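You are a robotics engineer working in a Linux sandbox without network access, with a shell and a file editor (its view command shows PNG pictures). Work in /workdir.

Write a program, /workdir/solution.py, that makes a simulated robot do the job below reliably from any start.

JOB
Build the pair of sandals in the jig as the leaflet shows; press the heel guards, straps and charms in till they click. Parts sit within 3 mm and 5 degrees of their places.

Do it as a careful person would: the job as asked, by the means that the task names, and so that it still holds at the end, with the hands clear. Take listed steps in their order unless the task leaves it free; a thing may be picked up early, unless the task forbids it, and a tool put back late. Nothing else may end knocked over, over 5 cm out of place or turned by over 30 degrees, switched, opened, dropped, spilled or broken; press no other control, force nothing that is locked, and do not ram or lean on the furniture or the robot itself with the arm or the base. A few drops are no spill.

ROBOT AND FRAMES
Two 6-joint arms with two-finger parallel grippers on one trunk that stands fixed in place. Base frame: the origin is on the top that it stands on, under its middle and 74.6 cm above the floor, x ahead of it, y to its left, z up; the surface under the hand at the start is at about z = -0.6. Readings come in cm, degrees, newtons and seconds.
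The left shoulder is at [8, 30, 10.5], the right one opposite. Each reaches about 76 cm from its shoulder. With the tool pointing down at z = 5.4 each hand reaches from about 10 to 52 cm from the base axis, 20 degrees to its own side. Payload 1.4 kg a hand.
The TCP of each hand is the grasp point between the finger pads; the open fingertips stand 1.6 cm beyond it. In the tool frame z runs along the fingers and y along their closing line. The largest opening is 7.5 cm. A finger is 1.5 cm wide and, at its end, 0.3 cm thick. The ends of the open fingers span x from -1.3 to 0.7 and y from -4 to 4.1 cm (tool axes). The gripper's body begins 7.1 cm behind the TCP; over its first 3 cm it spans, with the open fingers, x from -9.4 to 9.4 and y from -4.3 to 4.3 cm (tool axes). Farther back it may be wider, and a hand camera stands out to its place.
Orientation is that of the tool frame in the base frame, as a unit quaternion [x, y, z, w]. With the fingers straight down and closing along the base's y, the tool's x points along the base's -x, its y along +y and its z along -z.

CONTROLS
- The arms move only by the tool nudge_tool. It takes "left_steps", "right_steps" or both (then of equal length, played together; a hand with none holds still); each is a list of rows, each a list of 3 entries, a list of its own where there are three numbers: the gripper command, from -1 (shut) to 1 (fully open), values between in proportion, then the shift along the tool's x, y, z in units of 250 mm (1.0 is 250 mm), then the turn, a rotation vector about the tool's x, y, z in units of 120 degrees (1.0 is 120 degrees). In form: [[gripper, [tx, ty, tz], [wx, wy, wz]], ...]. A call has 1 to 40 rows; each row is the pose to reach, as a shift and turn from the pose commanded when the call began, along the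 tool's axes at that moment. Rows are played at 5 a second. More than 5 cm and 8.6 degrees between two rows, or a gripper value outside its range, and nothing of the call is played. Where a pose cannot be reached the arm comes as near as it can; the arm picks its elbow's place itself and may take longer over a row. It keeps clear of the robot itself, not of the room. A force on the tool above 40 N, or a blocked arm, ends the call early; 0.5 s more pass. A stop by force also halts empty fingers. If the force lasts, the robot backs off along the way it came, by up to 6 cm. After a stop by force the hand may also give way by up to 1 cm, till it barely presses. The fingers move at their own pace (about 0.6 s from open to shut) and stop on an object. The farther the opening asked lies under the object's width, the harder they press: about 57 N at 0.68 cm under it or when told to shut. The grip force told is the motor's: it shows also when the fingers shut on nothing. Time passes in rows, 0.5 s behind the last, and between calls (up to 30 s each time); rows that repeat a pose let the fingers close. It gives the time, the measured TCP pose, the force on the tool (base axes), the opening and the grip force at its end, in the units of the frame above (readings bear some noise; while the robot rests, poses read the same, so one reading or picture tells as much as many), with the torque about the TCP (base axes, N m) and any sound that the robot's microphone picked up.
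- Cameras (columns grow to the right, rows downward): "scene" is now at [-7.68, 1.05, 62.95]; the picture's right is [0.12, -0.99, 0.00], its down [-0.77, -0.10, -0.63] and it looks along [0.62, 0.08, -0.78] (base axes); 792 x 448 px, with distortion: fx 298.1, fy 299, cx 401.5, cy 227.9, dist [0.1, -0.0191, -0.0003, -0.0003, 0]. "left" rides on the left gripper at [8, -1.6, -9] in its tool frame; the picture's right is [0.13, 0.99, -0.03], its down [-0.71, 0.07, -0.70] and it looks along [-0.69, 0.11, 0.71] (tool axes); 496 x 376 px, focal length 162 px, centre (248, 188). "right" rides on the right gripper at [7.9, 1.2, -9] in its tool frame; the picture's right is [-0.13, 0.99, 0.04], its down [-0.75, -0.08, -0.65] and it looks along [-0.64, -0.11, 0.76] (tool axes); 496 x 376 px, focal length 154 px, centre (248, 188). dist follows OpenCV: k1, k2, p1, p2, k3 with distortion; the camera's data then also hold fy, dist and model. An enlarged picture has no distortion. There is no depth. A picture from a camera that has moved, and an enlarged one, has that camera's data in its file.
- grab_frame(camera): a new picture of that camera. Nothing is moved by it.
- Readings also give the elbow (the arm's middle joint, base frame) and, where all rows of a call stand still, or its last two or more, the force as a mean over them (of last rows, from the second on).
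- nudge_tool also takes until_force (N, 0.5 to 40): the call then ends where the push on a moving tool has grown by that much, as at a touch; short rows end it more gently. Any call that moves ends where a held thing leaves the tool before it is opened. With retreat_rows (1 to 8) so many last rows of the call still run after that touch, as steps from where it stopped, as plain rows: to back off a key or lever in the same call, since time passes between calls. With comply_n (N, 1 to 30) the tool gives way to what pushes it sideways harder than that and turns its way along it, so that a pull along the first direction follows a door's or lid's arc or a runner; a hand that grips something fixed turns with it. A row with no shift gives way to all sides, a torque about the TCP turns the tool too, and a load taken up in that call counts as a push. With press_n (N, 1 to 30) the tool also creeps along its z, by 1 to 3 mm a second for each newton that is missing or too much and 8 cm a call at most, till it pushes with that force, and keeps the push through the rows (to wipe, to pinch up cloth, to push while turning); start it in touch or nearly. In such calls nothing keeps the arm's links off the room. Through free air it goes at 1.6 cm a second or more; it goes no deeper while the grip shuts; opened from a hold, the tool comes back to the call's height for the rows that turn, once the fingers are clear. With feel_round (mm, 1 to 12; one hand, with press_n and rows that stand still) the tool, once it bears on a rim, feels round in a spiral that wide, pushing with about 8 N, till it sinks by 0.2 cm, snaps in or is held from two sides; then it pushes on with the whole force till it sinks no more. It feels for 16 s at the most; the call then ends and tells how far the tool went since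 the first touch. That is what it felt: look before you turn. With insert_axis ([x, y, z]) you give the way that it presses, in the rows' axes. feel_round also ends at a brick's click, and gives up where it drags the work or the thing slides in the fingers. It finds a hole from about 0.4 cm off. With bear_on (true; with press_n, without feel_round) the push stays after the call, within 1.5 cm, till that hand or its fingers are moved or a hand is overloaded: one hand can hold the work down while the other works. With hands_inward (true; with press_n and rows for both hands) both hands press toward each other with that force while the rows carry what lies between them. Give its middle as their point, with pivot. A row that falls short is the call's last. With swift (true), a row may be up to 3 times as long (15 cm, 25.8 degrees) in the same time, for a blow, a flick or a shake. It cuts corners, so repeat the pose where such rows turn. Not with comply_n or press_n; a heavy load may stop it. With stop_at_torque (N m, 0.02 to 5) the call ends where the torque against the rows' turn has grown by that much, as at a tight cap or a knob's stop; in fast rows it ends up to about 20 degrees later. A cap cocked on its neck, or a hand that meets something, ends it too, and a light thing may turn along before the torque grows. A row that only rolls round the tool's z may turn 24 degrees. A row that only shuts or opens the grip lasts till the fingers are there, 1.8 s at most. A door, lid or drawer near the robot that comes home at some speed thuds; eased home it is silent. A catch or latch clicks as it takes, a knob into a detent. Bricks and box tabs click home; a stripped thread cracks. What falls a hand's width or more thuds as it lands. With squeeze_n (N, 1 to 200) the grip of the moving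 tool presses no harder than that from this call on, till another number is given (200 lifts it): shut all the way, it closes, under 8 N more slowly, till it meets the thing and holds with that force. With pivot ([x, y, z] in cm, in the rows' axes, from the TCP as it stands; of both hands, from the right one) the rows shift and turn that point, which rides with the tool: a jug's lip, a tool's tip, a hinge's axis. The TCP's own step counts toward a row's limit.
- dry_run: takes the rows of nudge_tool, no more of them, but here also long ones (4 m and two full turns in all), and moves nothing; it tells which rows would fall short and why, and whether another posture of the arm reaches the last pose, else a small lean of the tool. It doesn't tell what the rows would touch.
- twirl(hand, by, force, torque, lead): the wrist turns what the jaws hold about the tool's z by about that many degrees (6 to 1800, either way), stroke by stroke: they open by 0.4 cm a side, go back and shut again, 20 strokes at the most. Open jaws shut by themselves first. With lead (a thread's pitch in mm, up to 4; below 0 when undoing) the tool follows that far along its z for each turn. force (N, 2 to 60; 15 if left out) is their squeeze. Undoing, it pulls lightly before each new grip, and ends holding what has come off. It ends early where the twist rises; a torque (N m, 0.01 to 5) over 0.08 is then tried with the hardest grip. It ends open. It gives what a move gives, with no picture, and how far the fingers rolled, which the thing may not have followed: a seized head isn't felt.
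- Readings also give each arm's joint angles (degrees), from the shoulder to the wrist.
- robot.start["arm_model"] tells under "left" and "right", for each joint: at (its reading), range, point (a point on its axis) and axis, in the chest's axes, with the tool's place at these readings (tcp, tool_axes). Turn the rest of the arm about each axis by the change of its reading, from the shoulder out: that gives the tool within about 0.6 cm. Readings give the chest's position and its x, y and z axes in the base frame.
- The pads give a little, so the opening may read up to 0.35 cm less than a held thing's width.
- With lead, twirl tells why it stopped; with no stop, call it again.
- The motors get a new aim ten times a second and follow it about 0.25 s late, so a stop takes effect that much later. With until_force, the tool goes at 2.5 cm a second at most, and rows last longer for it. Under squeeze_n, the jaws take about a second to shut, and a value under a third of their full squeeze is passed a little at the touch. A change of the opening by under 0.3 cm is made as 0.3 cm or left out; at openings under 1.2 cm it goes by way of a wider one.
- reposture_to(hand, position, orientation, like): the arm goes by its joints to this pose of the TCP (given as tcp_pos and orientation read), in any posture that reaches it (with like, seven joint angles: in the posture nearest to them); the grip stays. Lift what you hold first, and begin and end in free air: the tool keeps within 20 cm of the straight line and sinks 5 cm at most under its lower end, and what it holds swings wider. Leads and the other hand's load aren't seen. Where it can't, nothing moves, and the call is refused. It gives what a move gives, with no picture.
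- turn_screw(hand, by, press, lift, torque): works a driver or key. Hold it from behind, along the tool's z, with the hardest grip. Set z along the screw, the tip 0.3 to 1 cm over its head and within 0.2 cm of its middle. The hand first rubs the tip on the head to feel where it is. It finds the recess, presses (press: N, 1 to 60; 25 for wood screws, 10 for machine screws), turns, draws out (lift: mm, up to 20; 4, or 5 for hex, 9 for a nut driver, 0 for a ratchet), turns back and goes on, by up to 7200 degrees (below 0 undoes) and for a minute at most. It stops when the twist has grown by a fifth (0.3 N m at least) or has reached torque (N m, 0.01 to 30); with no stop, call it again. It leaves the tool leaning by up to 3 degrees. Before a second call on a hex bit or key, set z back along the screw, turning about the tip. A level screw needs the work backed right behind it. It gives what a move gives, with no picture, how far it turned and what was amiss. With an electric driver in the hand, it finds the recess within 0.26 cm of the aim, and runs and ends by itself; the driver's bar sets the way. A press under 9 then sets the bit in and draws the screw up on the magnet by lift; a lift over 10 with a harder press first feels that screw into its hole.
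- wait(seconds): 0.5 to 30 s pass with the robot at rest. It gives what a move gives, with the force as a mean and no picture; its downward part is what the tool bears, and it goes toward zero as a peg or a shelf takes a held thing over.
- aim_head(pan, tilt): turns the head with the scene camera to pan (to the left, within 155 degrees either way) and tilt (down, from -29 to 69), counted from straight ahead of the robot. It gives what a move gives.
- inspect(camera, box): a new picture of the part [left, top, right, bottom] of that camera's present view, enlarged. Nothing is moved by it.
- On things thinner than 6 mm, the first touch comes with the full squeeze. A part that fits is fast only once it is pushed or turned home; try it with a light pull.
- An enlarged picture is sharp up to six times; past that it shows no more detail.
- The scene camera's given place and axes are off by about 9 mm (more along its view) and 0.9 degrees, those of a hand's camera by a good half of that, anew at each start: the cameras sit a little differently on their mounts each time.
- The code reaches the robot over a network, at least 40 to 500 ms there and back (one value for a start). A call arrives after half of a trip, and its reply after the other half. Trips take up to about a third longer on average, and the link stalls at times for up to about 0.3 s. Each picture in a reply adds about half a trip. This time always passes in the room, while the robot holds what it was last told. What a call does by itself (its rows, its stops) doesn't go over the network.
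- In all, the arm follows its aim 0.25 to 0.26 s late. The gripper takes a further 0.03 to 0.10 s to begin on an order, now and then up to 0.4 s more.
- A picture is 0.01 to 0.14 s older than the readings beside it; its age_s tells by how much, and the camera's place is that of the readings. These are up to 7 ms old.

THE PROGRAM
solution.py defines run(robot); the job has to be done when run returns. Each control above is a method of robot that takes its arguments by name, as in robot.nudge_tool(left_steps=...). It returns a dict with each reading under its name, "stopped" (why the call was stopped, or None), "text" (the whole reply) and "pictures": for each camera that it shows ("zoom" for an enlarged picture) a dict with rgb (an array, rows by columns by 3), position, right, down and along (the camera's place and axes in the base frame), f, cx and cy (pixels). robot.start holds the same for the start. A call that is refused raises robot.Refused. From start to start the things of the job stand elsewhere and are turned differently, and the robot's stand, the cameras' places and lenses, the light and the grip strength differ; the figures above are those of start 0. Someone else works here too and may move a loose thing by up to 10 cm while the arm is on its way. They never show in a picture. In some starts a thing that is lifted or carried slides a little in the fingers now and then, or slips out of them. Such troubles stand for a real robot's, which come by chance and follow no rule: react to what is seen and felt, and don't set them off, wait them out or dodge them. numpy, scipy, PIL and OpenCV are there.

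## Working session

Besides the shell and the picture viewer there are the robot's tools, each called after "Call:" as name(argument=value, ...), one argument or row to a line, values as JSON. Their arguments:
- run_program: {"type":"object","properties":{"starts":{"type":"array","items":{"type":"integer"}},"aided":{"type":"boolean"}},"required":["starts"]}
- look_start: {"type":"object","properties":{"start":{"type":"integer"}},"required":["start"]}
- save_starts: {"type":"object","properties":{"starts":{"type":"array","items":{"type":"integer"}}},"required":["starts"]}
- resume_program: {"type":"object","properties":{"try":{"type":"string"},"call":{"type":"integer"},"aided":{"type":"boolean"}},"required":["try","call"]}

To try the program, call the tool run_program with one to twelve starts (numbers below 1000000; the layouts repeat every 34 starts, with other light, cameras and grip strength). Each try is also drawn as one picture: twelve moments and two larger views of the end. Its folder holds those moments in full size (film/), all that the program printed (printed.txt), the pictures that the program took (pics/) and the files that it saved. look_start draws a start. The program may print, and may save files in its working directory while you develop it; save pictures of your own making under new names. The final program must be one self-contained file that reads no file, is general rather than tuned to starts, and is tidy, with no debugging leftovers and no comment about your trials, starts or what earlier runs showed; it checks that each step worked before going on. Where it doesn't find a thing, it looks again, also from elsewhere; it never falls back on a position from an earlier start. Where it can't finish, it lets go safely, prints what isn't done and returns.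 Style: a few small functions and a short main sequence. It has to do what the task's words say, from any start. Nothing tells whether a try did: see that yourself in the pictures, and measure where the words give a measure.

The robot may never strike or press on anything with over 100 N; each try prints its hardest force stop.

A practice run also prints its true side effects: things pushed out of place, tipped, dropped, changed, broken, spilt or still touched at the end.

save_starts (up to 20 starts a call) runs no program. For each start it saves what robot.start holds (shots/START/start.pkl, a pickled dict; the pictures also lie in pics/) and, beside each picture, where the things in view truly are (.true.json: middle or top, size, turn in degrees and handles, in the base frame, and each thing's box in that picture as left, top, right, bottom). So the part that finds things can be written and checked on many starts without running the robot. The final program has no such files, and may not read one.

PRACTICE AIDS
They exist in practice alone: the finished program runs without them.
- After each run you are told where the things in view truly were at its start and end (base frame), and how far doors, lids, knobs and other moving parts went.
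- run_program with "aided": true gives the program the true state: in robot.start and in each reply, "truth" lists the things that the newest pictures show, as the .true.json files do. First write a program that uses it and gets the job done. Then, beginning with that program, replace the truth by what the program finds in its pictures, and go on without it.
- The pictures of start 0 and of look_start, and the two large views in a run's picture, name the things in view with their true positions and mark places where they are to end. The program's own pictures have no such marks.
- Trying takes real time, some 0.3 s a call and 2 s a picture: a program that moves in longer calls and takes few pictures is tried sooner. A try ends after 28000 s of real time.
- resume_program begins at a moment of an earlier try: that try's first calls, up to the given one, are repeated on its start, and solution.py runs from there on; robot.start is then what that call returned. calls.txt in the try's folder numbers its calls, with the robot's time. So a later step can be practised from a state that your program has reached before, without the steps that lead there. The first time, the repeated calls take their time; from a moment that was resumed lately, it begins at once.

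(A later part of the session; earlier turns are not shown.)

Call:
run_program(
  starts=[395,429,379,404,392,381,384,387,388,389,394,396],
)

```text
start 395: the program ran to its end; ended at 2468 s after 1058 calls; force stops 0; side effects: none; picture: runs/060_start395/film.png
truly, at the start (base frame, cm): left-foot sandal sole middle [52.4, -40.3, 0.4], turned -171.0 degrees; round heel cushion middle [16.1, 12.1, -0.3], turned 171.0 degrees; square toe cushion middle [38.0, 24.0, -0.3], turned -77.0 degrees; left-foot footbed middle [24.0, 26.4, -0.2], turned -98.0 degrees; round heel cushion middle [14.9, -27.4, -0.3], turned -49.0 degrees; square toe cushion middle [12.4, 2.8, -0.3], turned -1.0 degrees; right-foot footbed middle [32.3, -29.2, -0.2], turned -42.0 degrees; orange heel guard middle [58.7, -8.6, 0.4], turned -160.0 degrees; orange sandal strap middle [55.6, 10.2, 1.6], turned 122.0 degrees; yellow star charm middle [25.2, 19.2, 0.0], turned -30.0 degrees; blue ball charm middle [41.6, -8.8, 0.0], turned -161.0 degrees; white cloud charm middle [25.5, -19.7, -0.1], turned -168.0 degrees; teal heel guard middle [17.1, -1.7, 0.4], turned -159.0 degrees; teal sandal strap middle [37.8, 34.1, 1.6], turned -155.0 degrees; purple flower charm middle [56.6, -1.7, 0.0], turned 55.0 degrees; red heart charm middle [29.0, -10.9, 0.1], turned 58.0 degrees
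truly, at the end (base frame, cm): left-foot sandal sole middle [32.4, 8.2, 0.8], turned -78.0 degrees; square toe cushion middle [35.6, 8.7, 0.9], turned -80.0 degrees; left-foot footbed middle [32.6, 8.2, 1.8], turned -79.0 degrees; right-foot sandal sole middle [34.5, -1.7, 0.8], turned -79.0 degrees; right-foot footbed middle [34.7, -1.6, 1.8], turned -79.0 degrees; orange heel guard middle [25.6, 6.7, 2.4], turned -79.0 degrees; orange sandal strap middle [35.4, 8.7, 2.9], turned -78.0 degrees; yellow star charm middle [37.2, 9.1, 5.3], turned 139.0 degrees; blue ball charm middle [35.4, 8.7, 5.3], turned 131.0 degrees; white cloud charm middle [33.6, 8.4, 5.3], turned -80.0 degrees; teal heel guard middle [27.6, -3.0, 2.4], turned -78.0 degrees; teal sandal strap middle [37.4, -1.1, 2.9], turned -79.0 degrees; purple flower charm middle [39.3, -0.7, 5.3], turned -79.0 degrees; red heart charm middle [37.4, -1.1, 5.3], turned -78.0 degrees; green diamond charm middle [35.6, -1.4, 5.3], turned 10.0 degrees; leaflet middle [52.6, 41.8, 12.6], turned -79.0 degrees

start 429: the program ran to its end; ended at 2419 s after 1170 calls; force stops 1, the hardest at 40 N; side effects: none; picture: runs/060_start429/film.png
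truly, at the start (base frame, cm): left-foot sandal sole middle [52.4, -40.3, 0.4], turned -171.0 degrees; round heel cushion middle [16.1, 12.1, -0.3], turned 171.0 degrees; square toe cushion middle [38.0, 24.0, -0.3], turned -77.0 degrees; left-foot footbed middle [24.0, 26.4, -0.2], turned -98.0 degrees; round heel cushion middle [14.9, -27.4, -0.3], turned -49.0 degrees; square toe cushion middle [12.4, 2.8, -0.3], turned -1.0 degrees; right-foot footbed middle [32.3, -29.2, -0.2], turned -42.0 degrees; orange heel guard middle [58.7, -8.6, 0.4], turned -160.0 degrees; orange sandal strap middle [55.6, 10.2, 1.6], turned 122.0 degrees; yellow star charm middle [25.2, 19.2, 0.0], turned -30.0 degrees; blue ball charm middle [41.6, -8.8, 0.0], turned -161.0 degrees; white cloud charm middle [25.5, -19.7, -0.1], turned -168.0 degrees; teal heel guard middle [17.1, -1.7, 0.4], turned -159.0 degrees; teal sandal strap middle [37.8, 34.1, 1.6], turned -155.0 degrees; purple flower charm middle [56.6, -1.7, 0.0], turned 55.0 degrees; red heart charm middle [29.0, -10.9, 0.1], turned 58.0 degrees
truly, at the end (base frame, cm): left-foot sandal sole middle [32.5, 8.2, 0.8], turned -79.0 degrees; square toe cushion middle [37.5, -1.1, 0.9], turned -79.0 degrees; left-foot footbed middle [32.7, 8.2, 1.8], turned -79.0 degrees; right-foot sandal sole middle [34.4, -1.7, 0.8], turned -79.0 degrees; right-foot footbed middle [34.6, -1.7, 1.8], turned -80.0 degrees; orange heel guard middle [25.6, 6.9, 2.4], turned -80.0 degrees; orange sandal strap middle [35.5, 8.7, 2.9], turned -79.0 degrees; yellow star charm middle [37.3, 9.0, 5.3], turned 137.0 degrees; blue ball charm middle [35.5, 8.7, 5.3], turned -93.0 degrees; white cloud charm middle [33.7, 8.4, 5.3], turned -81.0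 degrees; teal heel guard middle [27.5, -3.0, 2.4], turned -79.0 degrees; teal sandal strap middle [37.4, -1.1, 2.9], turned -79.0 degrees; purple flower charm middle [39.2, -0.8, 5.3], turned -8.0 degrees; red heart charm middle [37.4, -1.2, 5.3], turned -78.0 degrees; green diamond charm middle [35.5, -1.5, 5.3], turned -169.0 degrees

start 379: the program ran to its end; ended at 3418 s after 1549 calls; force stops 0; side effects: none; picture: runs/060_start379/film.png
truly, at the start (base frame, cm): left-foot sandal sole middle [16.7, 15.5, 0.9], turned 87.0 degrees; round heel cushion middle [64.6, -34.7, 0.3], turned 146.0 degrees; square toe cushion middle [40.1, 5.8, 0.3], turned -141.0 degrees; left-foot footbed middle [15.1, 1.3, 0.3], turned 70.0 degrees; right-foot sandal sole middle [58.6, -61.6, 0.9], turned 164.0 degrees; round heel cushion middle [69.0, -18.3, 0.3], turned 61.0 degrees; square toe cushion middle [34.6, 11.0, 0.3], turned -9.0 degrees; right-foot footbed middle [23.8, -35.3, 0.3], turned -159.0 degrees; orange heel guard middle [18.9, -19.2, 0.9], turned 96.0 degrees; orange sandal strap middle [31.5, 1.3, 2.2], turned 1.0 degrees; yellow star charm middle [27.1, -37.4, 1.5], turned -27.0 degrees; blue ball charm middle [49.0, 1.5, 0.6], turned 64.0 degrees; white cloud charm middle [23.4, -25.4, 0.4], turned 72.0 degrees; teal heel guard middle [23.6, -6.2, 0.9], turned 174.0 degrees; teal sandal strap middle [54.1, -35.0, 2.2], turned -127.0 degrees; purple flower charm middle [67.1, -21.6, 0.6], turned 95.0 degrees
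truly, at the end (base frame, cm): left-foot sandal sole middle [40.3, -13.7, 1.3], turned -79.0 degrees; square toe cushion middle [43.5, -13.1, 1.5], turned -78.0 degrees; left-foot footbed middle [40.5, -13.6, 2.3], turned -79.0 degrees; right-foot sandal sole middle [42.3, -23.6, 1.3], turned -79.0 degrees; square toe cushion middle [45.5, -22.9, 1.5], turned -79.0 degrees; right-foot footbed middle [42.5, -23.5, 2.3], turned -79.0 degrees; orange heel guard middle [33.4, -15.0, 2.9], turned -80.0 degrees; orange sandal strap middle [43.3, -13.1, 3.4], turned -80.0 degrees; yellow star charm middle [45.3, -12.8, 5.8], turned -79.0 degrees; blue ball charm middle [43.3, -13.1, 5.8], turned -50.0 degrees; white cloud charm middle [41.5, -13.5, 5.8], turned -81.0 degrees; teal heel guard middle [35.4, -24.9, 2.9], turned -78.0 degrees; teal sandal strap middle [45.2, -23.0, 3.4], turned -79.0 degrees; purple flower charm middle [47.1, -22.6, 5.8], turned 136.0 degrees; red heart charm middle [45.2, -23.0, 5.8], turned -80.0 degrees; green diamond charm middle [43.4, -23.3, 5.8], turned 101.0 degrees

start 404: the program ran to its end; ended at 2823 s after 1418 calls; force stops 0; side effects: sandal holder was pushed out of place; picture: runs/060_start404/film.png
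truly, at the start (base frame, cm): left-foot sandal sole middle [33.4, -27.0, 1.0], turned -83.0 degrees; round heel cushion middle [19.1, 18.9, 0.4], turned -29.0 degrees; square toe cushion middle [20.8, 36.3, 0.4], turned -130.0 degrees; left-foot footbed middle [47.6, 46.7, 0.4], turned 77.0 degrees; right-foot sandal sole middle [40.9, 61.9, 1.0], turned -134.0 degrees; round heel cushion middle [28.5, 1.2, 0.4], turned -16.0 degrees; square toe cushion middle [13.9, 26.2, 0.4], turned 72.0 degrees; right-foot footbed middle [45.5, -14.0, 0.4], turned 74.0 degrees; orange heel guard middle [14.5, 45.7, 1.0], turned -97.0 degrees; orange sandal strap middle [52.1, 34.0, 2.3], turned -68.0 degrees; yellow star charm middle [60.2, 5.2, 0.7], turned -23.0 degrees; blue ball charm middle [25.9, 22.8, 0.7], turned -54.0 degrees; white cloud charm middle [60.4, 11.2, 0.5], turned 154.0 degrees; teal heel guard middle [62.6, 23.1, 1.0], turned -89.0 degrees; teal sandal strap middle [28.0, -15.0, 2.3], turned -106.0 degrees; purple flower charm middle [29.2, 33.9, 0.7], turned 133.0 degrees
truly, at the end (base frame, cm): left-foot sandal sole middle [40.2, 23.6, 1.4], turned -100.0 degrees; left-foot footbed middle [40.5, 23.5, 2.4], turned -100.0 degrees; right-foot sandal sole middle [38.5, 13.6, 1.4], turned -100.0 degrees; right-foot footbed middle [38.8, 13.6, 2.4], turned -99.0 degrees; orange heel guard middle [33.3, 24.7, 3.0], turned -99.0 degrees; orange sandal strap middle [43.2, 23.0, 3.5], turned -100.0 degrees; yellow star charm middle [45.1, 22.8, 5.9], turned -29.0 degrees; blue ball charm middle [43.2, 23.0, 5.9], turned -81.0 degrees; white cloud charm middle [41.4, 23.3, 5.9], turned -100.0 degrees; teal heel guard middle [31.6, 14.8, 3.0], turned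 -99.0 degrees; teal sandal strap middle [41.5, 13.1, 3.5], turned -99.0 degrees; purple flower charm middle [43.4, 12.8, 5.9], turned -170.0 degrees; red heart charm middle [41.5, 13.1, 5.9], turned -101.0 degrees; green diamond charm middle [39.6, 13.4, 5.9], turned -100.0 degrees

start 392: the program ran to its end; ended at 3037 s after 1203 calls; force stops 0; side effects: none; picture: runs/060_start392/film.png
truly, at the start (base frame, cm): left-foot sandal sole middle [15.8, -48.2, 0.7], turned -100.0 degrees; round heel cushion middle [7.3, -5.9, 0.1], turned -110.0 degrees; square toe cushion middle [14.7, 7.1, 0.1], turned 100.0 degrees; left-foot footbed middle [35.2, 25.1, 0.1], turned -109.0 degrees; right-foot sandal sole middle [38.0, 38.8, 0.7], turned 90.0 degrees; round heel cushion middle [36.6, -34.8, 0.1], turned 72.0 degrees; square toe cushion middle [49.6, -16.0, 0.1], turned -25.0 degrees; right-foot footbed middle [23.8, -28.5, 0.1], turned -123.0 degrees; orange heel guard middle [15.5, -3.9, 0.7], turned -108.0 degrees; orange sandal strap middle [53.8, -0.1, 2.0], turned -81.0 degrees; yellow star charm middle [31.5, -10.4, 0.8], turned -100.0 degrees; blue ball charm middle [18.1, 3.3, 0.4], turned -44.0 degrees; white cloud charm middle [35.1, -18.9, 0.2], turned -53.0 degrees; teal heel guard middle [-2.5, -26.9, 0.7], turned -22.0 degrees; teal sandal strap middle [39.4, -27.1, 2.0], turned -158.0 degrees; purple flower charm middle [47.2, -20.5, 0.4], turned 92.0 degrees
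truly, at the end (base frame, cm): left-foot sandal sole middle [32.1, 1.2, 1.1], turned -99.0 degrees; left-foot footbed middle [32.3, 1.1, 2.1], turned -99.0 degrees; right-foot sandal sole middle [30.5, -8.8, 1.1], turned -100.0 degrees; right-foot footbed middle [30.7, -8.8, 2.1], turned -100.0 degrees; orange heel guard middle [25.2, 2.2, 2.7], turned -98.0 degrees; orange sandal strap middle [35.1, 0.7, 3.2], turned -99.0 degrees; yellow star charm middle [37.0, 0.4, 5.6], turned -100.0 degrees; blue ball charm middle [35.1, 0.7, 5.6], turned -105.0 degrees; white cloud charm middle [33.3, 0.9, 5.6], turned -100.0 degrees; teal heel guard middle [23.6, -7.6, 2.7], turned -99.0 degrees; teal sandal strap middle [33.5, -9.3, 3.2], turned -100.0 degrees; purple flower charm middle [35.4, -9.6, 5.6], turned -173.0 degrees; red heart charm middle [33.5, -9.3, 5.6], turned -101.0 degrees; green diamond charm middle [31.7, -8.9, 5.6], turned -11.0 degrees

start 381: the program ran to its end; ended at 2317 s after 963 calls; force stops 0; side effects: none; picture: runs/060_start381/film.png
truly, at the start (base frame, cm): left-foot sandal sole middle [29.0, 44.7, 0.3], turned 100.0 degrees; round heel cushion middle [23.6, -0.7, -0.4], turned 90.0 degrees; square toe cushion middle [17.6, 22.0, -0.4], turned -73.0 degrees; left-foot footbed middle [20.5, 35.2, -0.3], turned -113.0 degrees; right-foot sandal sole middle [38.3, -39.3, 0.3], turned 128.0 degrees; round heel cushion middle [21.3, -27.7, -0.4], turned 146.0 degrees; square toe cushion middle [25.6, -15.0, -0.4], turned -42.0 degrees; right-foot footbed middle [38.4, -20.1, -0.3], turned -78.0 degrees; orange heel guard middle [14.5, -5.2, 0.3], turned -178.0 degrees; orange sandal strap middle [32.0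, 24.3, 1.6], turned 178.0 degrees; yellow star charm middle [18.6, 17.5, 0.0], turned -152.0 degrees; blue ball charm middle [24.0, 20.9, 0.0], turned 92.0 degrees; white cloud charm middle [42.0, -18.4, 0.7], turned -133.0 degrees; teal heel guard middle [19.0, 10.6, 0.3], turned -50.0 degrees; teal sandal strap middle [52.1, -23.1, 1.6], turned -21.0 degrees; purple flower charm middle [46.2, -11.2, 0.0], turned -169.0 degrees
truly, at the end (base frame, cm): left-foot sandal sole middle [35.4, 10.5, 0.7], turned -85.0 degrees; left-foot footbed middle [35.6, 10.4, 1.7], turned -85.0 degrees; right-foot sandal sole middle [36.1, 0.3, 0.7], turned -86.0 degrees; right-foot footbed middle [36.3, 0.4, 1.7], turned -86.0 degrees; orange heel guard middle [28.4, 9.8, 2.3], turned -85.0 degrees; orange sandal strap middle [38.4, 10.7, 2.8], turned -84.0 degrees; yellow star charm middle [40.3, 10.8, 5.2], turned -156.0 degrees; blue ball charm middle [38.4, 10.7, 5.2], turned -114.0 degrees; white cloud charm middle [36.6, 10.5, 5.2], turned -88.0 degrees; teal heel guard middle [29.1, -0.1, 2.3], turned -85.0 degrees; teal sandal strap middle [39.1, 0.6, 2.8], turned -85.0 degrees; purple flower charm middle [41.0, 0.7, 5.2], turned -155.0 degrees; red heart charm middle [39.1, 0.6, 5.2], turned -86.0 degrees; green diamond charm middle [37.2, 0.4, 5.2], turned 98.0 degrees

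start 384: the program ran to its end; ended at 2560 s after 1089 calls; force stops 0; side effects: none; picture: runs/060_start384/film.png
truly, at the start (base frame, cm): left-foot sandal sole middle [45.5, 10.8, 0.3], turned -69.0 degrees; square toe cushion middle [26.9, 4.7, -0.3], turned -105.0 degrees; left-foot footbed middle [21.2, -5.6, -0.3], turned 23.0 degrees; right-foot sandal sole middle [-1.5, 61.5, 0.3], turned -18.0 degrees; round heel cushion middle [7.0, 46.6, -0.3], turned 73.0 degrees; square toe cushion middle [19.7, 16.0, -0.3], turned -38.0 degrees; right-foot footbed middle [29.0, 64.8, -0.3], turned 45.0 degrees; orange heel guard middle [35.0, -6.6, 0.3], turned 116.0 degrees; orange sandal strap middle [13.0, 51.2, 1.6], turned 98.0 degrees; yellow star charm middle [29.6, 16.6, 0.0], turned 15.0 degrees; blue ball charm middle [32.2, 52.0, 0.0], turned 124.0 degrees; white cloud charm middle [25.1, 18.0, 0.0], turned -37.0 degrees; teal heel guard middle [53.5, 35.7, 0.3], turned 2.0 degrees; teal sandal strap middle [56.1, -3.4, 1.6], turned -118.0 degrees; purple flower charm middle [33.4, 39.4, 0.4], turned -19.0 degrees; red heart charm middle [45.3, 43.4, 0.0], turned 123.0 degrees
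truly, at the end (base frame, cm): left-foot sandal sole middle [27.2, 36.9, 0.7], turned -76.0 degrees; left-foot footbed middle [27.4, 36.9, 1.7], turned -76.0 degrees; right-foot sandal sole middle [29.5, 27.0, 0.7], turned -76.0 degrees; right-foot footbed middle [29.7, 27.1, 1.7], turned -76.0 degrees; orange heel guard middle [20.4, 35.1, 2.3], turned -75.0 degrees; orange sandal strap middle [30.2, 37.5, 2.8], turned -76.0 degrees; yellow star charm middle [32.0, 38.1, 5.2], turned -3.0 degrees; blue ball charm middle [30.2, 37.5, 5.2], turned -150.0 degrees; white cloud charm middle [28.4, 37.1, 5.2], turned -76.0 degrees; teal heel guard middle [22.7, 25.4, 2.3], turned -76.0 degrees; teal sandal strap middle [32.4, 27.7, 2.8], turned -77.0 degrees; purple flower charm middle [34.3, 28.2, 5.2], turned 140.0 degrees; red heart charm middle [32.4, 27.7, 5.2], turned -75.0 degrees; green diamond charm middle [30.6, 27.3, 5.2], turned 105.0 degrees

start 387: the program ran to its end; ended at 2351 s after 1033 calls; force stops 0; side effects: none; picture: runs/060_start387/film.png
truly, at the start (base frame, cm): left-foot sandal sole middle [21.7, -11.1, 0.2], turned 72.0 degrees; round heel cushion middle [14.7, 22.4, -0.5], turned 13.0 degrees; square toe cushion middle [30.0, -2.2, -0.5], turned -127.0 degrees; left-foot footbed middle [21.7, 50.5, -0.4], turned -88.0 degrees; right-foot sandal sole middle [26.1, 67.8, 0.2], turned -157.0 degrees; round heel cushion middle [16.1, 32.8, -0.5], turned 33.0 degrees; right-foot footbed middle [40.7, -5.8, -0.4], turned -85.0 degrees; orange heel guard middle [13.7, 9.9, 0.2], turned -93.0 degrees; orange sandal strap middle [26.4, -25.5, 1.4], turned -175.0 degrees; yellow star charm middle [40.7, 8.7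, -0.2], turned 36.0 degrees; blue ball charm middle [57.7, 22.5, -0.2], turned 24.0 degrees; white cloud charm middle [18.8, 49.8, 0.6], turned 130.0 degrees; teal heel guard middle [12.4, 43.5, 0.2], turned 72.0 degrees; teal sandal strap middle [40.8, 43.2, 1.4], turned -128.0 degrees; purple flower charm middle [31.2, 44.9, -0.2], turned -29.0 degrees; red heart charm middle [36.2, 18.4, 0.2], turned 146.0 degrees
truly, at the end (base frame, cm): left-foot sandal sole middle [33.9, 28.1, 0.6], turned -89.0 degrees; left-foot footbed middle [34.1, 28.0, 1.6], turned -89.0 degrees; right-foot sandal sole middle [33.9, 17.9, 0.6], turned -90.0 degrees; right-foot footbed middle [34.1, 18.0, 1.6], turned -90.0 degrees; orange heel guard middle [26.9, 27.9, 2.2], turned -88.0 degrees; orange sandal strap middle [36.9, 28.1, 2.7], turned -89.0 degrees; yellow star charm middle [38.9, 28.2, 5.1], turned -16.0 degrees; blue ball charm middle [36.9, 28.1, 5.1], turned 149.0 degrees; white cloud charm middle [35.1, 28.0, 5.1], turned -86.0 degrees; teal heel guard middle [26.9, 18.0, 2.2], turned -92.0 degrees; teal sandal strap middle [37.0, 17.9, 2.7], turned -91.0 degrees; purple flower charm middle [38.8, 17.9, 5.1], turned 53.0 degrees; red heart charm middle [36.9, 17.9, 5.1], turned -93.0 degrees; green diamond charm middle [35.1, 18.0, 5.1], turned 91.0 degrees

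start 388: the program ran to its end; ended at 2858 s after 1257 calls; force stops 0; side effects: none; picture: runs/060_start388/film.png
truly, at the start (base frame, cm): left-foot sandal sole middle [32.1, 30.1, 0.5], turned 100.0 degrees; round heel cushion middle [8.9, 2.0, -0.2], turned 120.0 degrees; square toe cushion middle [31.4, 42.4, -0.2], turned -12.0 degrees; left-foot footbed middle [23.2, -26.1, -0.1], turned -38.0 degrees; right-foot sandal sole middle [29.8, -46.9, 0.5], turned -72.0 degrees; round heel cushion middle [49.3, -38.9, -0.2], turned 143.0 degrees; square toe cushion middle [40.1, -34.3, -0.2], turned 129.0 degrees; right-foot footbed middle [19.8, 18.2, -0.1], turned -92.0 degrees; orange heel guard middle [60.2, -16.9, 0.5], turned 67.0 degrees; orange sandal strap middle [39.0, 18.3, 1.8], turned -7.0 degrees; yellow star charm middle [43.0, -21.4, 0.2], turned 14.0 degrees; blue ball charm middle [47.5, -21.1, 0.2], turned -3.0 degrees; white cloud charm middle [20.0, 2.3, 0.0], turned 102.0 degrees; teal heel guard middle [44.2, 9.8, 0.5], turned -145.0 degrees; teal sandal strap middle [52.3, -29.7, 1.8], turned 126.0 degrees; purple flower charm middle [13.1, -1.7, 0.2], turned -66.0 degrees
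truly, at the end (base frame, cm): left-foot sandal sole middle [36.8, -1.5, 0.9], turned -87.0 degrees; square toe cushion middle [40.6, -11.3, 1.0], turned -87.0 degrees; left-foot footbed middle [36.9, -1.5, 1.9], turned -88.0 degrees; right-foot sandal sole middle [37.4, -11.5, 0.9], turned -87.0 degrees; right-foot footbed middle [37.5, -11.5, 1.9], turned -87.0 degrees; orange heel guard middle [29.7, -1.8, 2.5], turned -87.0 degrees; orange sandal strap middle [39.8, -1.4, 3.0], turned -88.0 degrees; yellow star charm middle [41.6, -1.3, 5.4], turned 57.0 degrees; blue ball charm middle [39.8, -1.4, 5.4], turned 148.0 degrees; white cloud charm middle [38.0, -1.4, 5.4], turned -90.0 degrees; teal heel guard middle [30.3, -11.8, 2.5], turned -87.0 degrees; teal sandal strap middle [40.4, -11.4, 3.0], turned -88.0 degrees; purple flower charm middle [42.2, -11.3, 5.4], turned 128.0 degrees; red heart charm middle [40.4, -11.4, 5.4], turned -91.0 degrees; green diamond charm middle [38.5, -11.4, 5.4], turned -87.0 degrees

start 389: the program ran to its end; ended at 2932 s after 1274 calls; force stops 0; side effects: none; picture: runs/060_start389/film.png
truly, at the start (base frame, cm): left-foot sandal sole middle [34.7, -25.9, 0.1], turned -109.0 degrees; round heel cushion middle [14.3, 24.5, -0.5], turned -36.0 degrees; square toe cushion middle [20.5, 19.8, -0.5], turned 90.0 degrees; left-foot footbed middle [25.0, 38.0, -0.5], turned 9.0 degrees; right-foot sandal sole middle [44.5, 58.2, 0.1], turned -132.0 degrees; round heel cushion middle [21.2, -38.8, -0.5], turned 72.0 degrees; square toe cushion middle [55.5, -4.0, -0.5], turned 105.0 degrees; right-foot footbed middle [32.4, -15.1, -0.5], turned -110.0 degrees; orange heel guard middle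 [9.4, 15.1, 0.2], turned -18.0 degrees; orange sandal strap middle [45.8, -20.8, 1.4], turned -123.0 degrees; yellow star charm middle [57.9, 16.8, -0.2], turned -19.0 degrees; blue ball charm middle [59.5, 11.8, -0.2], turned -40.0 degrees; white cloud charm middle [57.3, 5.6, -0.4], turned -69.0 degrees; teal heel guard middle [32.5, 29.2, 0.2], turned 86.0 degrees; teal sandal strap middle [47.5, 28.0, 1.4], turned -169.0 degrees; purple flower charm middle [49.2, -7.8, -0.2], turned -109.0 degrees
truly, at the end (base frame, cm): left-foot sandal sole middle [36.5, 16.6, 0.5], turned -96.0 degrees; left-foot footbed middle [36.7, 16.6, 1.5], turned -96.0 degrees; right-foot sandal sole middle [35.6, 6.6, 0.5], turned -95.0 degrees; square toe cushion middle [39.7, 16.3, 0.7], turned 85.0 degrees; right-foot footbed middle [35.7, 6.7, 1.5], turned -95.0 degrees; orange heel guard middle [29.5, 17.3, 2.1], turned -96.0 degrees; orange sandal strap middle [39.5, 16.3, 2.6], turned -95.0 degrees; yellow star charm middle [41.4, 16.2, 5.1], turned -22.0 degrees; blue ball charm middle [39.5, 16.3, 5.1], turned 34.0 degrees; white cloud charm middle [37.7, 16.5, 5.1], turned -98.0 degrees; teal heel guard middle [28.6, 7.3, 2.1], turned -96.0 degrees; teal sandal strap middle [38.6, 6.4, 2.6], turned -96.0 degrees; purple flower charm middle [40.5, 6.2, 5.1], turned -96.0 degrees; red heart charm middle [38.6, 6.4, 5.1], turned -95.0 degrees; green diamond charm middle [36.7, 6.6, 5.1], turned 84.0 degrees

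start 394: the program ran to its end; ended at 2564 s after 1186 calls; force stops 0; side effects: none; picture: runs/060_start394/film.png
truly, at the start (base frame, cm): left-foot sandal sole middle [40.9, 61.3, 1.0], turned -171.0 degrees; round heel cushion middle [36.8, -16.4, 0.3], turned -126.0 degrees; square toe cushion middle [15.1, 22.5, 0.3], turned 119.0 degrees; left-foot footbed middle [49.6, 56.7, 0.4], turned 175.0 degrees; right-foot sandal sole middle [18.4, -19.2, 1.0], turned 168.0 degrees; round heel cushion middle [25.8, 42.4, 0.3], turned -131.0 degrees; square toe cushion middle [48.7, -0.3, 0.3], turned -1.0 degrees; right-foot footbed middle [37.0, 0.8, 0.4], turned -102.0 degrees; orange heel guard middle [39.6, 37.8, 1.0], turned 33.0 degrees; orange sandal strap middle [17.3, 8.9, 2.3], turned 168.0 degrees; yellow star charm middle [35.8, 2.1, 1.6], turned -75.0 degrees; blue ball charm middle [50.7, 37.5, 0.7], turned 138.0 degrees; white cloud charm middle [45.4, 38.5, 0.5], turned 71.0 degrees; teal heel guard middle [63.6, 11.8, 1.0], turned -78.0 degrees; teal sandal strap middle [12.9, 46.3, 2.3], turned -174.0 degrees; purple flower charm middle [20.8, 27.8, 0.7], turned 163.0 degrees
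truly, at the end (base frame, cm): left-foot sandal sole middle [37.6, 27.6, 1.4], turned -95.0 degrees; left-foot footbed middle [37.8, 27.5, 2.4], turned -95.0 degrees; right-foot sandal sole middle [36.6, 17.6, 1.4], turned -96.0 degrees; round heel cushion middle [32.2, 28.0, 1.5], turned -43.0 degrees; square toe cushion middle [39.9, 17.3, 1.5], turned -96.0 degrees; right-foot footbed middle [36.8, 17.6, 2.4], turned -96.0 degrees; orange heel guard middle [30.6, 28.1, 3.0], turned -95.0 degrees; orange sandal strap middle [40.6, 27.3, 3.5], turned -94.0 degrees; yellow star charm middle [42.5, 27.1, 5.9], turned -165.0 degrees; blue ball charm middle [40.6, 27.3, 5.9], turned -179.0 degrees; white cloud charm middle [38.8, 27.5, 5.9], turned -98.0 degrees; teal heel guard middle [29.6, 18.4, 3.0], turned -96.0 degrees; teal sandal strap middle [39.6, 17.3, 3.5], turned -96.0 degrees; purple flower charm middle [41.6, 17.1, 5.9], turned -95.0 degrees; red heart charm middle [39.6, 17.3, 5.9], turned -95.0 degrees; green diamond charm middle [37.8, 17.5, 5.9], turned 85.0 degrees

start 396: the program ran to its end; ended at 2081 s after 1008 calls; force stops 0; side effects: none; picture: runs/060_start396/film.png
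truly, at the start (base frame, cm): left-foot sandal sole middle [41.4, -31.6, 0.6], turned -29.0 degrees; round heel cushion middle [31.7, 35.7, 0.0], turned 173.0 degrees; square toe cushion middle [3.1, 16.7, 0.0], turned -84.0 degrees; left-foot footbed middle [21.6, 42.2, 0.0], turned -88.0 degrees; right-foot sandal sole middle [33.8, 56.1, 0.6], turned 108.0 degrees; round heel cushion middle [57.9, 11.1, 0.0], turned 42.0 degrees; square toe cushion middle [47.7, 1.3, 0.0], turned -125.0 degrees; right-foot footbed middle [21.3, -12.6, 0.0], turned -70.0 degrees; orange heel guard middle [26.5, 33.0, 0.7], turned -151.0 degrees; orange sandal strap middle [11.3, -0.7, 1.9], turned -34.0 degrees; yellow star charm middle [28.3, -11.7, 1.2], turned 159.0 degrees; blue ball charm middle [27.1, 0.0, 0.3], turned -125.0 degrees; white cloud charm middle [46.1, -6.8, 0.1], turned -168.0 degrees; teal heel guard middle [35.4, -3.6, 0.7], turned 15.0 degrees; teal sandal strap middle [40.0, 31.8, 1.9], turned -172.0 degrees; purple flower charm middle [40.1, 40.9, 0.3], turned 40.0 degrees
truly, at the end (base frame, cm): left-foot sandal sole middle [32.6, 20.5, 1.0], turned -84.0 degrees; round heel cushion middle [28.5, 10.0, 1.2], turned 175.0 degrees; left-foot footbed middle [32.8, 20.4, 2.0], turned -84.0 degrees; right-foot sandal sole middle [33.8, 10.6, 1.0], turned -84.0 degrees; round heel cushion middle [27.3, 19.8, 1.2], turned -56.0 degrees; square toe cushion middle [37.0, 11.0, 1.2], turned -84.0 degrees; right-foot footbed middle [34.0, 10.6, 2.0], turned -83.0 degrees; orange heel guard middle [25.6, 19.7, 2.6], turned -83.0 degrees; orange sandal strap middle [35.6, 20.7, 3.1], turned -84.0 degrees; yellow star charm middle [37.5, 21.0, 5.5], turned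 -11.0 degrees; blue ball charm middle [35.6, 20.7, 5.5], turned 3.0 degrees; white cloud charm middle [33.8, 20.6, 5.5], turned -84.0 degrees; teal heel guard middle [26.8, 9.8, 2.6], turned -84.0 degrees; teal sandal strap middle [36.8, 10.9, 3.1], turned -84.0 degrees; purple flower charm middle [38.7, 11.1, 5.5], turned 133.0 degrees; red heart charm middle [36.8, 10.9, 5.5], turned -88.0 degrees
```

```bash
cd /workdir; ./R 060 | cut -c1-500; ./B 060 | cut -c1-200 | head -20
```

```text
379 1549 O|wclo |rhea a|bbal a|lrou a|gdia a<moved@205><gone@216>l|pflo a<miss@236>Sa|rrou SSSS|gdia SSSSa||rsol SaD.m||||||ysta a||ogua aaD..mmF|lfoo m|ogua aa<sit@872>laaD.mmF|lfoo m|ogua aaD.mm|lfoo m|tgua aD.mmF|rfoo m|tgua aaD.mm|rfoo m|||wclo aaD.m||ysta D.....m|||
381 963 O|pflo a||||||||wclo a||ogua aD..mmF|lfoo m|ogua aaD.mm|lfoo mm||rfoo m|||wclo a...D.m|||||
384 1089 O|rrou |pflo a|rhea a|gdia a|tgua a|||||rrou <gone@319>llllSD.m||||ogua aD.mmF|lfoo m|ogua aa<drop@599>D.mm|lfoo m||rfoo m||tstr D...mm|wclo aa<way@834>D.m|bbal D.......m|||rhea aaD.m|
387 1033 O|tgua ll|rhea a|bbal a|gdia a||||||rsqu D.mmm<seat@439>m|wclo a|||ogua aaD.mm|lfoo mm||rfoo mm|ostr aD<moved@688><gone@698>lD.mm||wclo aa...D.m|||||
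388 1257 O|rhea a|gdia a|bbal a|ogua a|||||||||ogua aaD.mmF|lfoo m|ogua aaaD.mm|lfoo m|tgua a<drop@629>aD.mm|rfoo m||tstr <gone@751>lD<drop@770>laaD<drop@833>lD.mm|wclo aa.D...m|||gdia D..m<seat@1053>D.m|rhea <gone@1091>laaaaD.mm|
389 1274 O|gdia a|pflo a|lsqu a|ysta a|wclo a|bbal a||||lsqu D<sit@371>aD.m|rrou D.mmm|||rfoo D<drop@537>lD.m|ogua aaD.mmF|lfoo m|ogua aaD.mm|lfoo m|tgua aD...<entry@808>|rfoo m|tgua <gone@832>l5aD.mm|rfoo m||tstr aD...mm|wclo a.D..m|||gdia D....m||
392 1203 O|rhea a|ysta a|pflo a|rsqu a|ostr a|||||||||ogua aaD.mm|lfoo mm|tgua SaaD...<entry@693>l|rfoo mm||rfoo m|ostr aD...mm||wclo a...D.m|bbal aa.mm|ysta D...........m|||pflo D....m
394 1186 O|bbal a|gdia a<moved@146><gone@156>la|tgua a||||||rsqu D...m||ysta a||ogua aD.mmF|lfoo m|ogua aaD.mm|lfoo m||rfoo m||tstr D....mm|wclo aaaaaaa.D.m|||gdia aaaD.m|rhea aD....m|
395 1058 O|pflo a|ogua a|ostr a|gdia a|||lrou D<moved@281>D.mm||||||ogua aD..mmF|lfoo m|ogua aaD.mm|lfoo mmm||rfoo m||tstr aD...mm|wclo aa...D.m|||||
396 1008 O|gdia a|lrou a|lsol D<moved@172>D<moved@184>D.m|||||||ysta a|rfoo D.mmm||lfoo m||rfoo mm|||wclo aa.D.m||||rhea aaD.m|pflo D......m
404 1418 O|wclo a<moved@145>a|tgua Sa<sit@200>la|ysta a<moved@233><gone@246>llll<gone@322>l32<gone@418>|rsol ll|ysta a<moved@429>a<moved@435>a<moved@443>a<moved@449>a<moved@457>a|||||rrou D<drop@620>lD.m||lfoo aD<drop@738>lm||ogua aD.mmF|lfoo m|ogua a<drop@870>laaaD.mmF|lfoo m|ogua aaD.mm|lfoo m||rfoo m|||wclo a...D..m|||||
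429 1170 O<gone@134>|pflo l|ostr a|ogua a|gdia a<green diamond charm the left arm is held up@193>a<FORCE@208>|pflo a||rsol <gone@279>llD.m||lsqu D<drop@357>lD.m|rrou D.mmm||||ogua aD.mmF|lfoo m|ogua aaD.mm|lfoo mmm||rfoo m|ostr D<drop@764>lD.mm||wclo aa.D.m|||||pflo aaD.mm
79 395 take  .28 [ .23 -.13 -.12 -.3 .08 -.17] green diamond right   38 side -0 axis 0
79 447 put  .4 [-.18 -.01 -.5 -.26 .54 .1 ] left sole left 2 jig  tilt 0 0 tool 30 30 pad  w 6 7
84 191 take  .25 [-.13 .16 .22 .31 .15 .33] teal guard left 16 None  tilt 90 90 tool 4 8 pad  w 4 5
84 771 put  .37 [-.26 -.2 -.21 .07 .22 .26] teal strap right 6 sole  tilt 0 0 tool 54 54 pad  w 5 6
88 317 put  .23 [ .08 .2 -.12 -.02 -.1 .11] left square right 5 sole  tilt 0 0 tool 12 12 pad  w 2 4
88 377 put  .35 [-.04 -.07 -.54 -.42 .24 .05] right square left 6 sole  tilt 0 0 tool 24 24 pad  w 2 4
88 862 put  .28 [-.17 .09 -.28 -.36 .33 .13] teal strap left 2 sole  tilt 0 0 tool 30 30 pad  w 5 6
88 944 take  .3 [-.27 .03 -.16 -.15 .21 .27] white cloud left 3 strap  tilt 0 0 tool 12 12 pad  w 1 2
89 788 put  .24 [ .05 .06 .37 -.03 -.07 .13] teal guard right 1 sole  tilt 0 0 tool 5 5 pad  w 4 5
89 912 put  .31 [ .02 .25 .23 .18 .41 -.42] teal guard right 1 sole  tilt 180 180 tool 5 5 pad  w 4 5
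94 188 take  .26 [-.14 -.17 -.21 -.36 .08 .15] teal guard left 11 None  tilt 90 179 tool 44 44 pad  w 4 5
94 1086 put  .24 [-.22 -.03 -.04 -.1 .41 .14] green diamond left 4 strap  tilt 47 0 tool 35 12 pad  w 1 2
95 179 take  .34 [-.31 .04 -.17 -.23 .16 .35] orange strap left 13 None  tilt 0 0 tool 36 36 pad  w 5 6
95 237 put  .28 [ .08 -.16 -.3 -.15 -.3 . ] left sole right 2 jig  tilt 0 0 tool 6 6 pad  w 6 7
95 508 put  .27 [-.22 -.12 -.05 .16 .25 .28] orange guard right 1 sole  tilt 0 0 tool 0 0 pad  w 4 5
96 282 put  .39 [-.2 -.01 .52 .28 .56 .17] left round right 6 sole  tilt 0 0 tool 18 18 pad  w 2 4
96 990 put  .23 [-.21 .08 .05 -.04 -.09 .29] purple flower left 3 strap  tilt 0 0 tool 0 0 pad  w 1 2
```

View /workdir/runs/060_start404/film.png

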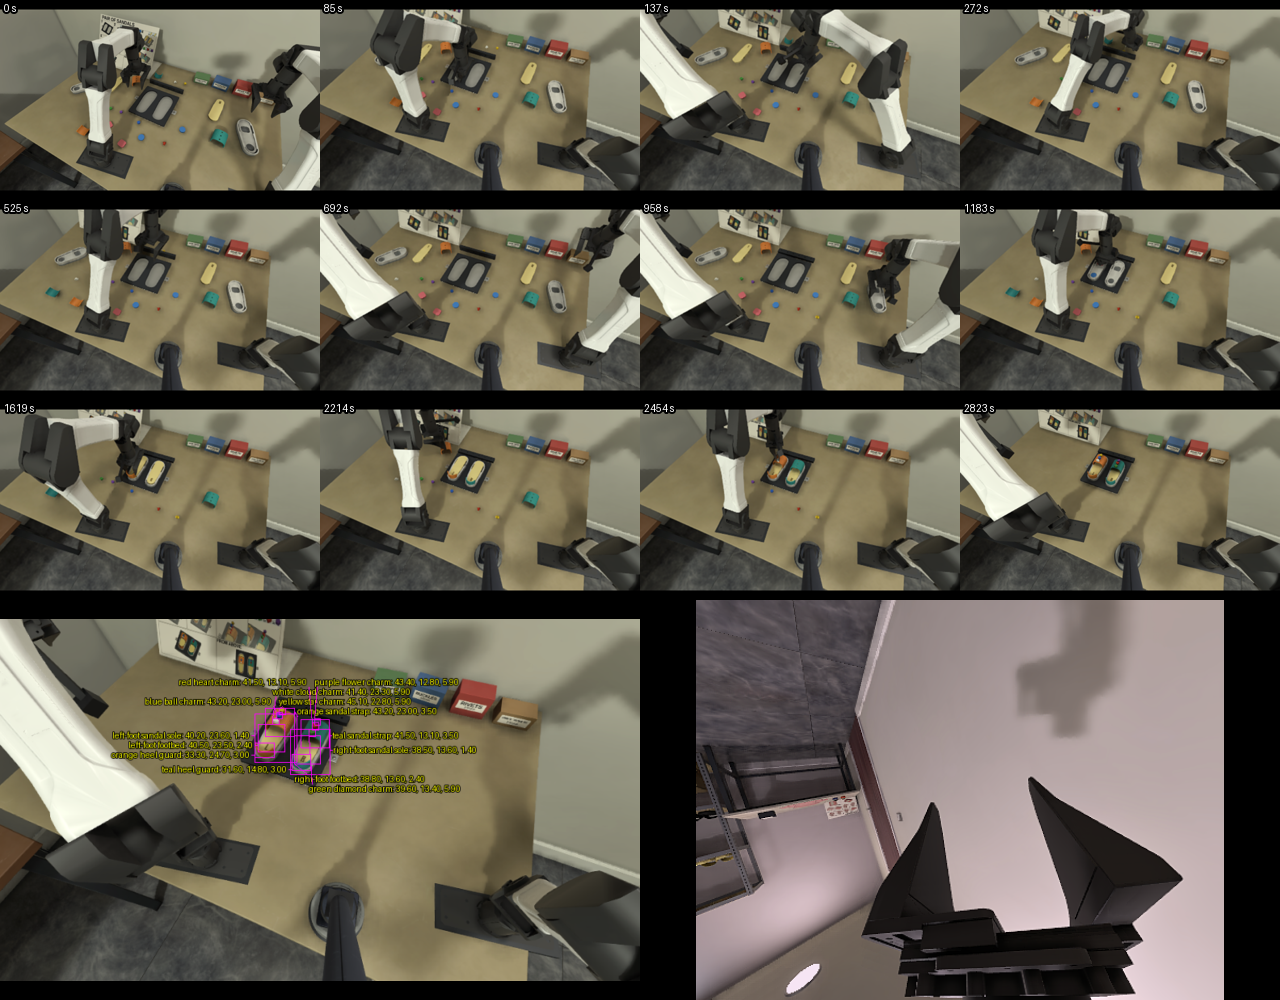

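```bash
cd /workdir; ls runs/060_start404 | head -40; tail -30 runs/060_start404/printed.txt | cut -c1-200
```

```text
calls.txt
ck0137.pkl
ck0145.pkl
ck0170.pkl
ck0186.pkl
ck0206.pkl
ck0225.pkl
ck0233.pkl
ck0411.pkl
ck0424.pkl
ck0429.pkl
ck0435.pkl
ck0443.pkl
ck0449.pkl
ck0457.pkl
ck0476.pkl
ck0493.pkl
ck0521.pkl
ck0548.pkl
ck0577.pkl
ck0602.pkl
ck0624.pkl
ck0651.pkl
ck0672.pkl
ck0701.pkl
ck0719.pkl
ck0743.pkl
ck0746.pkl
ck0764.pkl
ck0786.pkl
ck0803.pkl
ck0846.pkl
ck0849.pkl
ck0874.pkl
ck0893.pkl
ck0910.pkl
ck0927.pkl
ck0968.pkl
ck0971.pkl
ck0989.pkl
```

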